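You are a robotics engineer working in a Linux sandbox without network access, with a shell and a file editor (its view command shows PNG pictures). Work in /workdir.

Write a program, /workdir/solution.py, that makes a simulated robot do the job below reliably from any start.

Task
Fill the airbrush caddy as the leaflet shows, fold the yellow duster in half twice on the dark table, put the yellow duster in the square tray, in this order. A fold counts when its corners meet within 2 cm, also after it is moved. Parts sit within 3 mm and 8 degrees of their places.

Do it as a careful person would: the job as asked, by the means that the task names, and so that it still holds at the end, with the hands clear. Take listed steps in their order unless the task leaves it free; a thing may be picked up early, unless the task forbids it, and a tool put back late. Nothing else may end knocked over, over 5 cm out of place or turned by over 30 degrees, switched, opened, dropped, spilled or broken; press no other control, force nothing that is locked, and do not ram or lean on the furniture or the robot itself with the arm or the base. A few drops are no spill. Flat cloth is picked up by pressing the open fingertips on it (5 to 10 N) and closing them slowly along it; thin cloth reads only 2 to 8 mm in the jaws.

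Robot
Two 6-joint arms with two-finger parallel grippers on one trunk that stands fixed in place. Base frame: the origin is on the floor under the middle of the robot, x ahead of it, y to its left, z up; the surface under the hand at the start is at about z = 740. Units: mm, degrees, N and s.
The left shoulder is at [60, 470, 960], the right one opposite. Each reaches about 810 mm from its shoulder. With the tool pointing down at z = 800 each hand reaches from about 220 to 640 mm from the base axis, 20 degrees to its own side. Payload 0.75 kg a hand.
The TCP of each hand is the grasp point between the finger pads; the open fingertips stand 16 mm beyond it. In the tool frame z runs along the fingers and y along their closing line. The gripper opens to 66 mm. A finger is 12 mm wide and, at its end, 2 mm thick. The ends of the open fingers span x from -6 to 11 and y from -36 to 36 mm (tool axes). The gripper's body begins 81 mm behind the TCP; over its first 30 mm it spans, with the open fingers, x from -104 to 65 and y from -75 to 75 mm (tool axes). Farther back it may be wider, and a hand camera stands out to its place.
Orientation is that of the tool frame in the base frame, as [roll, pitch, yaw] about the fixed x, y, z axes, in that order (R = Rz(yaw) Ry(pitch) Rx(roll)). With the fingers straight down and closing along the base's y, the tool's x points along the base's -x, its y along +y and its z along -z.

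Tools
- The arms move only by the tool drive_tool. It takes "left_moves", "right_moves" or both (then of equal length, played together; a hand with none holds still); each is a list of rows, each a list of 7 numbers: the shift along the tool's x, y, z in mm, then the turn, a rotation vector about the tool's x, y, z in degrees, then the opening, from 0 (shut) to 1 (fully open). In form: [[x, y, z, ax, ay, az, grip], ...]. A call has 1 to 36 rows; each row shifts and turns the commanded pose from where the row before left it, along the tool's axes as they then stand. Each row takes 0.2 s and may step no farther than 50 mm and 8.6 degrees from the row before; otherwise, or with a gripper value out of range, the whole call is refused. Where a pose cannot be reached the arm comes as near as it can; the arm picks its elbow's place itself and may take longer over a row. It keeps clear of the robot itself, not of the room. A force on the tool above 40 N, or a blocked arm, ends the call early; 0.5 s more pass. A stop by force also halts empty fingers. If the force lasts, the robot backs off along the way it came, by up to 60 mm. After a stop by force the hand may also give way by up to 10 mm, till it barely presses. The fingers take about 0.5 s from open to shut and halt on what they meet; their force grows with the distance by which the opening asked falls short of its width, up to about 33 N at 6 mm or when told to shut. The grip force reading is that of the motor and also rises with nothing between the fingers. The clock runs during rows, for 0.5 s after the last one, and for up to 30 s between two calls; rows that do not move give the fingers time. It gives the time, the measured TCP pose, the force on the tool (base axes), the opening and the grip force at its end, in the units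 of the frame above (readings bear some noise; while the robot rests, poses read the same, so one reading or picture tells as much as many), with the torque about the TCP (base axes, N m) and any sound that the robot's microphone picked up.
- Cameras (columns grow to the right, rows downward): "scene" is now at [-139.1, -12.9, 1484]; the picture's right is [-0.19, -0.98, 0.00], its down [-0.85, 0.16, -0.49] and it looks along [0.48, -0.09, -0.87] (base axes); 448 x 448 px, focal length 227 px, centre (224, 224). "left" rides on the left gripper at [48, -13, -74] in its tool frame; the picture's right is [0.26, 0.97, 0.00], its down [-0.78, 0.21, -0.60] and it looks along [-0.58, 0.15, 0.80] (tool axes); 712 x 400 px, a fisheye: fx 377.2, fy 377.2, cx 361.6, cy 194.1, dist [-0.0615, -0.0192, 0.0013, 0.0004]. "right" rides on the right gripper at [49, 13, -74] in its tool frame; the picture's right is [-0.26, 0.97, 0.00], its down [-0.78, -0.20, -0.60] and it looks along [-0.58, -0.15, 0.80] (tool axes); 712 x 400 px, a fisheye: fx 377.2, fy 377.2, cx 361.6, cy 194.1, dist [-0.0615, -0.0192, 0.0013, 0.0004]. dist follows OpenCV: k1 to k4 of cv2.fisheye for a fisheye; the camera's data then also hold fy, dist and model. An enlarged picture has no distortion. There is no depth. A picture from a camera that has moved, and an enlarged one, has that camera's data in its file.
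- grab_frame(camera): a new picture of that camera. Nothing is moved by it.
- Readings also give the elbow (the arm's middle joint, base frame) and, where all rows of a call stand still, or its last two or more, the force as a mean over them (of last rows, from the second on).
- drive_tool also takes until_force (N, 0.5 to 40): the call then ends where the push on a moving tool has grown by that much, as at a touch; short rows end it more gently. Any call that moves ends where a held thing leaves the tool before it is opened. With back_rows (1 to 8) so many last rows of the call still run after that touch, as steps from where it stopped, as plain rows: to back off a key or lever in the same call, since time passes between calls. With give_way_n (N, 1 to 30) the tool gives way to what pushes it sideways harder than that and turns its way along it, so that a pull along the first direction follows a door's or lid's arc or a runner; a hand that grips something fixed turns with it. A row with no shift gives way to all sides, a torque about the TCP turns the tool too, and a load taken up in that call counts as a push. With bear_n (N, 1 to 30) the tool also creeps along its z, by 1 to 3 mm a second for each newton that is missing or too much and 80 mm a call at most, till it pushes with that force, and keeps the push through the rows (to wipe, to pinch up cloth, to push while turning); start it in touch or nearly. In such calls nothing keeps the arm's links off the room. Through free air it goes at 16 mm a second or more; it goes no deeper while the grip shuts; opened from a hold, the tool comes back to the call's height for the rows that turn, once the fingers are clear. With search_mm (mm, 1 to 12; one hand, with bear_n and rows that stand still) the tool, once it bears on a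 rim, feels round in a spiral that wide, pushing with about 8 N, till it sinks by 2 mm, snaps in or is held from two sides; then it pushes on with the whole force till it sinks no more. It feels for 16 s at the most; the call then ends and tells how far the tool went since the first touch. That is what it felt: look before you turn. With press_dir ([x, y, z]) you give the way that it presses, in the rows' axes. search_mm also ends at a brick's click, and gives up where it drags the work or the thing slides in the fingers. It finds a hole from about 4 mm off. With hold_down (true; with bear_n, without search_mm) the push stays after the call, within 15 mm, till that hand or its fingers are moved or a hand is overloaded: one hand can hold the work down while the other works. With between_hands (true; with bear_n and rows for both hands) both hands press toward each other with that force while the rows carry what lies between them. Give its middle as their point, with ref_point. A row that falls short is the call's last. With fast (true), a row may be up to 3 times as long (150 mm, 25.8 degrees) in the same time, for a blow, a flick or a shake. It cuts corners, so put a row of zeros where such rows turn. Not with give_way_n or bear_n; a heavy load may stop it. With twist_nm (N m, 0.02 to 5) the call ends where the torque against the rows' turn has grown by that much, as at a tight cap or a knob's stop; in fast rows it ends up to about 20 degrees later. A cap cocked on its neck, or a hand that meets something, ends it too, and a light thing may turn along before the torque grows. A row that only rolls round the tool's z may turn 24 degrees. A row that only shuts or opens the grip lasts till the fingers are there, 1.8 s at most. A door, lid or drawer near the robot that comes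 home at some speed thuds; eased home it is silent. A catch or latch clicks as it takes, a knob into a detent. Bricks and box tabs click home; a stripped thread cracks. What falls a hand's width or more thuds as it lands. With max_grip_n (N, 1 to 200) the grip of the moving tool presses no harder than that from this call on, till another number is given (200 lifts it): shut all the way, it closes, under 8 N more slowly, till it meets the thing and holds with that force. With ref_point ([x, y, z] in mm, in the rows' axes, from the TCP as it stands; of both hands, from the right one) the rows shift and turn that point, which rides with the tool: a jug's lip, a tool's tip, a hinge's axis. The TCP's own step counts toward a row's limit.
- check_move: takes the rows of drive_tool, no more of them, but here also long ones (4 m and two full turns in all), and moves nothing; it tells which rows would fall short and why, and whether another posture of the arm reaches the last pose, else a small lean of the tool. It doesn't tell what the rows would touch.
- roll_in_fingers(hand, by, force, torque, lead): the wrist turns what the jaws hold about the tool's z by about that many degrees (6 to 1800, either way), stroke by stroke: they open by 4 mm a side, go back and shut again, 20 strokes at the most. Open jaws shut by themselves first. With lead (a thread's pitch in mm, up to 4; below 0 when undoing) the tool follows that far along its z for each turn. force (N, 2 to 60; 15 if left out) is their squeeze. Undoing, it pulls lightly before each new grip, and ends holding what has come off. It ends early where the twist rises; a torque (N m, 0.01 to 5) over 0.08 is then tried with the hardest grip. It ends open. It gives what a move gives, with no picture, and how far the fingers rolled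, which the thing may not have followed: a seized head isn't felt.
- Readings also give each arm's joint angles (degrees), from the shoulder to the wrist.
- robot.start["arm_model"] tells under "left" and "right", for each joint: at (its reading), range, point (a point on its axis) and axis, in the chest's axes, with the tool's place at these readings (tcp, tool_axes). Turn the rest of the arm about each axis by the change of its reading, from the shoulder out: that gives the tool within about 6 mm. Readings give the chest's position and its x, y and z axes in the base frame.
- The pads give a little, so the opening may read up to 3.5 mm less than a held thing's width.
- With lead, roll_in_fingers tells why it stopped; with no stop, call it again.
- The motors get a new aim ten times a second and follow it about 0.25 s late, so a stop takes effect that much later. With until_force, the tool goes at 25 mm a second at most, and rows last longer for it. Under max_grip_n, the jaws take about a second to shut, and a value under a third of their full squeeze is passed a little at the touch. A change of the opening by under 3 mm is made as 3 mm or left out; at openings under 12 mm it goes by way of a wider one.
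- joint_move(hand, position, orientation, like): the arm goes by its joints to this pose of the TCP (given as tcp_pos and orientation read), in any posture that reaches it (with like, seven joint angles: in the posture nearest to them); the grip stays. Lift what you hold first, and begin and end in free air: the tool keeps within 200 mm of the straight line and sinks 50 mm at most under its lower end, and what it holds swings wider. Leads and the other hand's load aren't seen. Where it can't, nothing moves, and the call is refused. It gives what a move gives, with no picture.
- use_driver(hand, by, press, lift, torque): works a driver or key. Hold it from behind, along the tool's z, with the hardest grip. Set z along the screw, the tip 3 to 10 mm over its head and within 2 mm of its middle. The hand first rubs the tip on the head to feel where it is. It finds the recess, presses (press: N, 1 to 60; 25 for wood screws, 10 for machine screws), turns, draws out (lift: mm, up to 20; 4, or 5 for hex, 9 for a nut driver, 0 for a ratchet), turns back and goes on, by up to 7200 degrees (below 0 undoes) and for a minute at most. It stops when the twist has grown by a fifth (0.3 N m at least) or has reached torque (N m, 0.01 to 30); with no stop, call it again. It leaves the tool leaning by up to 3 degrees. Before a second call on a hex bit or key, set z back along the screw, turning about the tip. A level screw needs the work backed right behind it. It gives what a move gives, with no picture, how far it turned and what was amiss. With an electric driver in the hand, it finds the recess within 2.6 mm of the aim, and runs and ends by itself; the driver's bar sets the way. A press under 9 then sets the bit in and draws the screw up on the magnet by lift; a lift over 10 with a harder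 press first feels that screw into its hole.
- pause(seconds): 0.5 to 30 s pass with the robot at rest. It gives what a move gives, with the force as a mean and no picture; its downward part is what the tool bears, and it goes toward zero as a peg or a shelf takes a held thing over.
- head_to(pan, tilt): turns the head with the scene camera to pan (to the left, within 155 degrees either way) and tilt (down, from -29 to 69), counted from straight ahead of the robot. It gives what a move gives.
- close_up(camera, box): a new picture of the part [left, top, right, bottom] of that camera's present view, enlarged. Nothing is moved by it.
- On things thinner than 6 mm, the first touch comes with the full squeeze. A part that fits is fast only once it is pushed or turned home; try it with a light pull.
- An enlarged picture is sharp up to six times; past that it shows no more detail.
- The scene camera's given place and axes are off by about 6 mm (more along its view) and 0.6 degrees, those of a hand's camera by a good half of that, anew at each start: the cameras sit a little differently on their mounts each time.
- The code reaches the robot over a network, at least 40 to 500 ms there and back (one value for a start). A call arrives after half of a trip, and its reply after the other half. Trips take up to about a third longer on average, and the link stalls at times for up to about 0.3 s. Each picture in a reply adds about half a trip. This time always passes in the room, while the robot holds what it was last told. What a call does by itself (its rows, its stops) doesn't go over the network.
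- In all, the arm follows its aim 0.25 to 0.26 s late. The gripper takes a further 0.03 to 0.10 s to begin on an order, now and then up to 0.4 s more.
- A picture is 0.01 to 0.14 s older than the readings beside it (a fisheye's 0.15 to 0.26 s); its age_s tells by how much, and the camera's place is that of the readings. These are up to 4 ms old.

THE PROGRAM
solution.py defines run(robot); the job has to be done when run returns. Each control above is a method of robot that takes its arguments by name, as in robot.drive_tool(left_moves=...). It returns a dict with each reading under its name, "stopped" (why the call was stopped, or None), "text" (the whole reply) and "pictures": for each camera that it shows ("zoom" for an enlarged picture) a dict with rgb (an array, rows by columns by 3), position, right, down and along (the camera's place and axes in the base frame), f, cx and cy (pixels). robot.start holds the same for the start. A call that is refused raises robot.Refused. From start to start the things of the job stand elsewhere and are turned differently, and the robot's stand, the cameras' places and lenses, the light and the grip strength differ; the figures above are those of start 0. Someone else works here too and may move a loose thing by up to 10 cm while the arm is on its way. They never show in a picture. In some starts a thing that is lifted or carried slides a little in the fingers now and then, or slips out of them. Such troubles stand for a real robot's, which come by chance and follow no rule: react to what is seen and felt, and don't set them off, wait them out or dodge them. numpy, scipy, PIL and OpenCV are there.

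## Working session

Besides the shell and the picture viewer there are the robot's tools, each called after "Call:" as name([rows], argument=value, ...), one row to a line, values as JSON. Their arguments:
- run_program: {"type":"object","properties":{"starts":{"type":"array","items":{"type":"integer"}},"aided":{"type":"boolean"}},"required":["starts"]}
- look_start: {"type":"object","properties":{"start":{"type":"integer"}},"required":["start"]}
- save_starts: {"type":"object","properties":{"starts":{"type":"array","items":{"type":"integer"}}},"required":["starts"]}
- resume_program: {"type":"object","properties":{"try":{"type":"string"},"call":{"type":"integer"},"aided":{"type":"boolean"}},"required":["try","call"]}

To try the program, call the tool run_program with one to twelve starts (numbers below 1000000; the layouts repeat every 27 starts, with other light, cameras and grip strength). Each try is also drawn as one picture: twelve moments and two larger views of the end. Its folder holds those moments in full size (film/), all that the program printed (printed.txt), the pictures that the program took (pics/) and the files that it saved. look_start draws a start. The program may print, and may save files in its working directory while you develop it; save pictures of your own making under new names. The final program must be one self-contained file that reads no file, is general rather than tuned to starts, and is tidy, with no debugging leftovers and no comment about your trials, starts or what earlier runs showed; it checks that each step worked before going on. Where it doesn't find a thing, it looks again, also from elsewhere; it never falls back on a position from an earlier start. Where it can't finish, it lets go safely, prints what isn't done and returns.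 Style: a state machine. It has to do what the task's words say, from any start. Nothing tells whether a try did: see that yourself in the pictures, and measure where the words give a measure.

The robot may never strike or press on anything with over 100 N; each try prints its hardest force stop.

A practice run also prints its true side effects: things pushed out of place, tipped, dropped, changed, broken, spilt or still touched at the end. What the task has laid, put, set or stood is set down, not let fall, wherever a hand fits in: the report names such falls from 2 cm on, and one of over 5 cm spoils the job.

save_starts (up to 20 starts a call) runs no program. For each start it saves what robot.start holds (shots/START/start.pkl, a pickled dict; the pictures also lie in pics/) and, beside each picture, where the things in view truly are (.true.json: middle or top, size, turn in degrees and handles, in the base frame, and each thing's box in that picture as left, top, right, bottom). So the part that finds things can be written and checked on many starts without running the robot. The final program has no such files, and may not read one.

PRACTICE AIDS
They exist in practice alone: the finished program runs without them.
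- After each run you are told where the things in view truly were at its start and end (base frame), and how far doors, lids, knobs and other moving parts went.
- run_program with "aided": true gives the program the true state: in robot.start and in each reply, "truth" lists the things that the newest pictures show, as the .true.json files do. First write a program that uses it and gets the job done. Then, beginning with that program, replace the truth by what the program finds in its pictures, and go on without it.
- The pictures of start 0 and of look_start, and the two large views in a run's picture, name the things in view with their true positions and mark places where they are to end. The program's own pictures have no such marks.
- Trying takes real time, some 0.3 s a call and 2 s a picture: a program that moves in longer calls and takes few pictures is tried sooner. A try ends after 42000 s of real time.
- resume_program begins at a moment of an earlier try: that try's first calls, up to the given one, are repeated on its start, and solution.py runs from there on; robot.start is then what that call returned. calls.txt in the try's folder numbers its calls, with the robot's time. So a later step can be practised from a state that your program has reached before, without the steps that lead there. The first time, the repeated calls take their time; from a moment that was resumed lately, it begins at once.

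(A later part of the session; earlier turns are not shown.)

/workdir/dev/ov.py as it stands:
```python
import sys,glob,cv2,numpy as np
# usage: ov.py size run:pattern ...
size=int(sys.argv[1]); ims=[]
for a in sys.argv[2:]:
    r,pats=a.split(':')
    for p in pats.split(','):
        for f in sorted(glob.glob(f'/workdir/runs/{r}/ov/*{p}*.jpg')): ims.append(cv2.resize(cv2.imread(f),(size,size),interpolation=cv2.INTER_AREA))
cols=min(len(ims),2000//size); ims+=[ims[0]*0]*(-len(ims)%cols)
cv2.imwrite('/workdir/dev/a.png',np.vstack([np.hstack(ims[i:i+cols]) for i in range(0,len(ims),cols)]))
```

```bash
cd /workdir; cat src/80_job.py; cat dev/drv/c11.py
```

```text
# ----------------------------------------------------------------- the job

class Job:
    """The state machine. Each state is a method that gives the next state."""
    PARTS = ['airbrush', *KIT]
    WORK_AREA = [np.array([500, y, BOARD_Z]) for y in (130, -250, 480)]

    def __init__(self, robot):
        self.link = Link(robot)
        self.head, self.arms = Head(self.link), [Arm(self.link, name) for name in ('left', 'right')]
        self.world = self.planner = self.view = None
        self.placed, self.stowed, self.failures, self.undone = [], False, Counter(), []

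    def run(self, state):
        while state is not None:
            save_job(self, state.__name__)  # dev
            try:
                state = state()
            except Trouble as trouble:
                note('TROUBLE', state.__name__, trouble)  # dev
                state = self.after(trouble, state)
        self.undone += [f'the {name} is not in the caddy' for name in self.PARTS if name not in self.placed]
        self.undone += ['the duster is not in the tray, folded twice'] * (not self.stowed)
        if self.undone:
            print('Not done:', '; '.join(dict.fromkeys(self.undone)))

    @property
    def waiting(self):
        """The parts that still have to go in, in the leaflet's order."""
        return [name for name in self.PARTS if name not in self.placed and self.failures[name] < 7]

    def after(self, trouble, state):
        """Count a failure and choose the state that recovers from it."""
        if state == self.fill and self.waiting:
            self.failures[self.waiting[0]] += 1
            return self.free_hands
        self.failures[state.__name__] += 1
        if self.failures[state.__name__] < 5:
            return self.free_hands if self.waiting else self.free_duster
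        self.undone.append(str(trouble))
        return None if state == self.finish else self.finish

    def alone(self, arm):
        """Get one arm ready to work, with the other out of its way."""
        for other in self.arms:
            if other is not arm:
                park(self.world, other)
        if not arm.calibrated:
            calibrate(self.world, arm)
            if arm.side < 0 and self.world.duster is not None:
                calibrate_over_duster(self.world, arm)
        return arm

    def look_over(self, target):
        """A view of the scene camera with both hands out of it."""
        for arm in self.arms:
            park(self.world, arm)
        view = self.head.survey(target)
        balance(view, self.head.tones)
        return view

    def locate_caddy(self):
        for target in self.WORK_AREA:
            view = self.look_over(target)
            try:
                if self.world is not None and self.head.confirms(view, self.world):
                    return view
                caddy = self.head.level(view, find_caddy(view))
            except Trouble:
                continue
            if self.world is None:
                self.world = World(caddy)
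                self.planner = Planner(self.world, self.arms)
            self.world.set_caddy(caddy)
            reference = board_tones(view, self.world)
            self.head.tones = view.balance = self.head.tones if reference is None else reference
            self.world.set_caddy(caddy, leaflet_edge(view, caddy))
            for name in self.placed:
                self.world.parts[name] = self.world.parts[name].at(self.world.place(name))
            return view
        raise Trouble('the caddy is not found')

    def survey(self):
        """Find the caddy, the duster and every part that is not yet in its place."""
        view = self.locate_caddy()
        world = self.world
        try:
            world.duster = Cloth(view)
        except Trouble:
            world.duster = None
        loose = [name for name in self.PARTS if name not in self.placed]
        world.parts = {name: world.parts[name] for name in self.placed}
        for name in loose:
            part = Thing(name, shape_of(name), world.place(name))
            if self.failures[name] and merit_of(view, part, world.others() + [world.caddy]) > 0.85:
                world.parts[name] = part
        world.parts.update(Finder(view, world).find([name for name in loose if name not in world.parts]))
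        return self.seek if self.missing() else self.fill

    def missing(self):
        """The parts that are not found, or only faintly after a faint match has proved wrong."""
        parts, misled = self.world.parts, [name for name, _ in self.world.disproved]
        return [name for name in self.waiting if name not in parts or (name in misled and parts[name].merit < 0.85)]

    def seek(self):
        """Look for missing parts to both sides, then from above with a hand camera."""
        world, missing = self.world, self.missing()
        spots = carry(world.caddy.T, [(x, y, 0) for y in (0, -190, 190, -380) for x in (-190, -20)])
        for index, target in enumerate(self.WORK_AREA[1:] + list(spots)):
            if index < 2:
                view = self.look_over(target)
            else:
                arm = self.alone(self.arms[int(target[1] < -100)])
                hover(world, arm, target, 300)
                view = arm.look(frame_at(target, 130))
            for name, part in Finder(view, world).find(missing).items():
                if name not in world.parts or part.merit > world.parts[name].merit:
                    world.parts[name] = part
            missing = [name for name in missing if name not in world.parts or world.parts[name].merit < 0.8]
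            if not missing:
                break
        return self.fill

    def fill(self):
        """Take the next part one move nearer to its place."""
        if not self.waiting:
            return self.review
        name, world = self.waiting[0], self.world
        if name not in world.parts:
            raise Trouble(f'the {name} is not found')
        if not world.parts[name].plain or self.failures[name] >= 2:
            examine(world, self.alone(self.arms[int(world.parts[name].middle[1] < -120)]), name)
        move = self.planner.next_move(world.parts[name], self.failures[name])
        note('PLAN', name, move.arm.name, move.final, move.cost, move.width, move.pick[:3, 2], move.goal[:3, 3], move.arm.calibration.joints(move.pick), move.arm.calibration.joints(move.place))  # dev
        self.alone(move.arm)
        Handler(world, move).run()
        self.failures[name] += 0.5
        return self.recheck

    def tick_off(self, name):
        self.world.parts[name] = Thing(name, shape_of(name), self.world.place(name))
        self.placed.append(name)

    def recheck(self):
        """Tick the next part off if it was last seen in its place, or near it and a closer look shows it there."""
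        for name in self.waiting[:1]:
            part = self.world.parts.get(name)
            note('RESULT', name, part and np.array(self.world.error(part)), part and part.plain)  # dev
            if part is not None and self.world.error(part)[0] < 6:
                if (part.plain and self.world.fits(part)) or is_seated(self.world, self.alone(self.arms[0]), name):
                    self.tick_off(name)
        return self.fill

    def free_hands(self):
        """Put down what a hand still holds and draw it back."""
        for arm in self.arms:
            if arm.held is not None and arm.opening > 5:
                name = arm.held.name
                arm.move(clear_above(self.world, arm, arm.T, load_cloud(arm), least=5), pace=0.3, free=False)
                Handler(self.world, self.planner.rid(arm, self.failures[name] < 2.5 and not self.failures['free_hands'])).put()
            arm.held = None
            if not arm.parked and self.world is not None:
                withdraw(self.world, arm)
        self.failures['free_hands'] = 0
        if self.world is not None:
            self.recheck()
        return self.survey

    def review(self):
        """See that every part is still in its place, and give those that were left out a second round."""
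        view, world = self.locate_caddy(), self.world
        self.failures['review'] += 1
        if self.failures['review'] > 2:
            return self.see_duster
        for name in list(self.placed):
            merit = merit_of(view, world.parts[name], world.others(name) + [world.caddy])
            note('review', name, merit, np.array(world.parts[name].why))  # dev
            if merit < 0.72 and not is_seated(world, self.alone(self.arms[0]), name):
                self.placed.remove(name)
        for name in set(self.PARTS) - set(self.placed):
            self.failures[name] = min(self.failures[name], 3)
        return self.survey if self.waiting else self.see_duster

    def locate_duster(self):
        """Find the duster, and the tray unless the duster covers it."""
        world = self.world
        for shift in ((-130, -414, 0), (-130, -250, 0), (-100, -600, 0)):
            view = self.look_over(at_height(world.caddy.T[:3, 3] + shift, 0))
            with suppress(Trouble):
                world.duster = Cloth(view)
                if world.tray is None or norm(world.duster.middle - world.tray.middle) > 90:
                    world.tray = find_tray(view)
                seen(self, view)  # dev
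                if world.duster.whole:
                    return world.duster
        raise Trouble('the duster and the tray are not seen')

    def see_duster(self):
        """Tell by the duster's outline how far the work on it has got."""
        duster = self.locate_duster()
        in_tray = norm(duster.middle - self.world.tray.middle) < 45
        self.stowed = in_tray and duster.folds == 2
        self.failures[duster.folds] += 1
        note('notch', duster.notch(0), duster.notch(1))  # dev
        if in_tray or duster.folds is None or self.failures[duster.folds] > 5:
            return self.finish
        if duster.folds == 2 and duster.notch(0) > 20:
            self.undone.append('the corners of the duster do not meet')
        return (self.fold_once, self.fold_again, self.stow)[duster.folds]

    def fold_once(self):
        for arm in self.arms[::-1]:
            if not arm.knows_duster:
                calibrate_over_duster(self.world, self.alone(arm))
        fold_once(self.world, self.head, *self.arms)
        return self.see_duster

    def fold_again(self):
        fold_again(self.world, self.head, self.arms[1])
        return self.see_duster

    def stow(self):
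        stow(self.world, self.arms[1])
        return self.see_duster

    def free_duster(self):
        """Lower the duster where a hand still holds it, let go and draw back."""
        for arm in self.arms:
            if not arm.parked:
                if 0.4 < arm.opening < 15 and tips(arm)[2] > TABLE_Z + 30:
                    arm.move(shifted(arm.T, Z * (TABLE_Z + 26 - tips(arm)[2])), pace=0.3, free=False)
        for arm in self.arms:
            if not arm.parked:
                arm.set_opening(44)
                withdraw(self.world, arm)
        return self.see_duster

    def finish(self):
        for arm in self.arms:
            if arm.held is None:
                park(self.world, arm)
        return None


def run(robot):
    job = Job(robot)
    job.run(job.survey)

def mark(view, tag, points):
    im = view.rgb.copy()
    for k, (u, v) in enumerate(view.project(np.array(points))): cv2.circle(im, (int(np.clip(u, -99, 9999)), int(np.clip(v, -99, 9999))), 5, [(0, 255, 255), (255, 0, 255), (255, 0, 0), (255, 0, 0)][k], 2)
    dump(im, f'{_stage[0]} {tag}')
def probe(tag, arms=(), extra=None, size=85):
    job = _job[0]; tag = f'{_stage[0]} {tag}'
    if not arms: dump(job.head.glance(frame_at(at_height(np.mean([tips(a) for a in job.arms if not a.parked] or [job.world.duster.middle], 0), 60), 170)).rgb, tag)
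    for arm in arms: dump(arm.look(frame_at(at_height(tips(arm), 5), size)).rgb, tag)
    record(job, tag, extra)
def record(job, tag, extra=None):
    tell(_last[0], tag); d = truth_things(_last[0]).get('yellow duster')
    with open('et.pkl', 'ab') as f: pickle.dump(dict(tag=tag, c=d and np.array(d['own_corners']) + getattr(job, 'offset', 0), top=d and d.get('top_z'), tips=np.array([tips(a) for a in job.arms]), T=[a.T for a in job.arms], jaws=[a.opening for a in job.arms], P={}, extra=extra), f)
def seen(job, view):
    d = job.world.duster; tag = {0: 'flat', 1: 'half', 2: 'quarter', None: 'rumpled'}[d.folds]
    if norm(d.middle - job.world.tray.middle) < 80: tag = 'stowed'
    t = truth_things(_last[0]).get('yellow duster')
    if d.folds == 0 and t: job.offset = (d.corners.mean(0) - np.mean(t['own_corners'], 0)) * (1, 1, 0)
    pickle.dump(dict(rgb=view.rgb, f=view.f, centre=view.centre, T=view.T, balance=view.balance), open(f"{tag}_{_state['calls']}.pkl", 'wb'))
    note('cloth', tag, d.corners[:, :2].ravel(), d.size, d.area, d.whole, 'tray', job.world.tray.middle); record(job, tag); wall(tag)
    dump(job.head.glance(frame_at(d.middle, 150)).rgb, tag); _stage[0] = str((d.folds or 0) + 1)
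def on_duster(job):
    d = job.world and job.world.duster
    if not d: return []
    hull = cv2.convexHull(np.float32(d.outline[:, :2]))
    return [n for n, p in job.world.parts.items() if cv2.pointPolygonTest(hull, tuple(map(float, p.middle[:2])), True) > -38]
_t0 = time.time(); _n = [0, 0]
def cloth_only():
    Job.review = lambda self: self.see_duster
    Job.waiting = property(lambda self: [n for n in self.PARTS if n not in self.placed and self.failures[n] < 4 and (n in on_duster(self) or any(a.held and a.held.name == n for a in self.arms))])
def run(robot):
    wall('start'); n = _n[0] = int(os.getcwd().split('start')[-1].split('_')[0]) if 'start' in os.getcwd() else 0
    resumed = robot.start['time_s'] > 5
    if 3000 <= n < 4000: Job.see_duster = lambda self: self.finish
    elif 4000 <= n < 20000: cloth_only()
    variant(n)
    if resumed:
        import glob
        t = robot.start['time_s']; best = None
        for d in sorted(glob.glob(f'/workdir/runs/0*_start{n}')):
            if d == os.getcwd() or not os.path.exists(d + '/notes.txt'): continue
            for m in re.finditer(r'\[(\d+) (\d+)s\] STATE (\w+)', open(d + '/notes.txt').read()):
                if abs(int(m[2]) - t) < 6 and best is None and m[3] != 'see_duster': best = (f'{d}/jobs/{m[1]}.pkl', m[3])
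        note('RESUME', str(best), t); job = _job[0] = load_job(robot, best[0]); _last[0] = robot.start; _stage[0] = str(job.world.duster.folds + 1)
        record(job, ['flat', 'half', 'quarter'][job.world.duster.folds]); quiet(lambda: job.run(getattr(job, best[1])))
    else:
        job = _job[0] = Job(robot); quiet(lambda: job.run(job.survey))
    wall('end')
```

```bash
cd /workdir; grep -n "class Cloth" -A95 src/35_scene.py | cut -c1-170; ls runs/047_start7452/ runs/047_start7452/ov | tail -30
```

```text
332:class Cloth:
333-    """The duster's outline and corners as a view shows them, taken to lie at one height."""
334-
335-    def __init__(self, view, height=TABLE_Z + 1):
336-        rim, self.area = yellow_outline(view, (150, -800), (850, 700), height)
337-        if self.area < 6000:
338-            raise Trouble('the duster is not seen')
339-        self.whole = view.covers(view.project(rim), 6).all()
340-        self.middle = rim.mean(0)
341-        self.outline = rim + unit(rim - self.middle) * 0.5
342-        self.heading = (cv2.minAreaRect(np.float32(rim[:, :2]))[2] + 45) % 90 - 45
343-        self.size = np.ptp(rim @ turn(Z * self.heading), axis=0)[:2]
344-        # Near right, far right, far left, near left.
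345-        self.corners = np.array([self.outline[np.argmax(self.outline @ towards(self.heading + diagonal))]
346-                                 for diagonal in (-135, -45, 45, 135)])
347-        self.span = (1, -1, -1, 1) @ self.corners / 2       # from the far edge to the near one
348-        self.width = norm(self.corners[3] - self.corners[0])
349-
350-    @property
351-    def folds(self):
352-        """How many folds the outline's size tells of; None where it fits no number."""
353-        for folds, size in enumerate(((262, 262), (262, 132), (135, 135))):
354-            if abs(self.size - size).max() < 30 and self.area > 0.8 * self.size.prod():
355-                return folds
356-        return None
357-
358-    def notch(self, corner):
359-        """The width of the step that the outline has at a corner where the layers' own corners do not meet."""
360-        hull = np.sort(cv2.convexHull(np.float32(self.outline[:, :2]), returnPoints=False).ravel())
361-        widths = [0]
362-        for stretch, end in zip(np.split(self.outline, hull)[1:], self.outline[np.roll(hull, -1)]):
363-            chord = end - stretch[0]
364-            depth = norm(np.cross(stretch - end, unit(chord))).max()
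365-            if depth > max(6.5, 0.18 * norm(chord)) and norm(end - chord / 2 - self.corners[corner]) < 50:
366-                widths.append(norm(chord))
367-        return max(widths)
368-
369-    def edge_near(self, point, outward):
370-        """Where a line through a point leaves the duster."""
371-        offsets = self.outline - point
372-        along = offsets @ outward
373-        return point + outward * along[norm(offsets - np.outer(along, outward)) < 5].max(initial=-99)
374-
375-    def landmark(self):
376-        smooth = sum(np.roll(self.outline, k, 0) for k in range(-2, 3))[::4] / 5
377-        return Thing('duster', Flat(smooth - self.middle), pose(position=self.middle), spread([1.5, 1.5, 1], 0.3))
378-
379-
380-def find_tray(view):
381-    """The tray, as a light square on dark ground."""
382-    low, step, half = np.array([150, -800]), 4.0, 42
383-    flat, covered = view.from_above(low, (850, 700), TABLE_Z + 12, step)
384-    image = tones(flat) - view.balance
385-    light = np.clip(image[..., 0] - 2 * abs(image[..., 2] - 0.12) + 0.25, 0, 0.4) / 0.4
386-    cells = np.dstack(np.meshgrid(*[np.arange(-half, half + 1) * step] * 2, [0], indexing='ij'))
387-    best = (-1, None)
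388-    for heading in range(-45, 45, 5):
389-        out = abs(cells @ turn(Z * heading)).max(-1)
390-        inside, border = np.float32(out < 92), np.float32((out > 108) & (out < 120))
391-        score = (cv2.filter2D(np.float32(light * covered), -1, inside / inside.sum())
392-                 - cv2.filter2D(np.float32(np.where(covered, light, 0.7)), -1, border / border.sum()))
393-        cell = np.unravel_index(score.argmax(), score.shape)
394-        if score[cell] > best[0]:
395-            best = (score[cell], pose(turn(Z * heading), (*(low + np.array(cell) * step), TABLE_Z)))
396-    note('tray match', best[0], best[1][:3, 3])  # dev
397-    if best[0] < 0.5:
398-        raise Trouble('the tray is not seen')
399-    tray = Thing('tray', TRAY, best[1])
400-    found = search(tray, view, spread([4, 4, 0.3], [0.1, 0.1, 2]))
401-    return tray.at(found.T) if found.found > 0.5 else tray
035_012.jpg
037_013.jpg
039_014.jpg
046_015.jpg
046_016.jpg
048_017.jpg
048_018.jpg
054_019.jpg
063_020.jpg
064_021_c_flat.jpg
066_022.jpg
067_023.jpg
069_024.jpg
072_025.jpg
075_026.jpg
077_027.jpg
079_028.jpg
081_029.jpg
084_030.jpg
086_031.jpg
089_032_c_1_edge.jpg
090_033_c_1_edge.jpg
101_034_c_1_corner.jpg
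101_035_c_1_corner.jpg
103_036_c_1_corner.jpg
104_037_c_1_corner.jpg
112_038_c_1_laid.jpg
113_039_c_1_laid.jpg
125_040.jpg
126_041_c_rumpled.jpg
```

```bash
cd /workdir/dev; python ov.py 500 047_start7452:laid,rumpled
```

```text
(no output)
```

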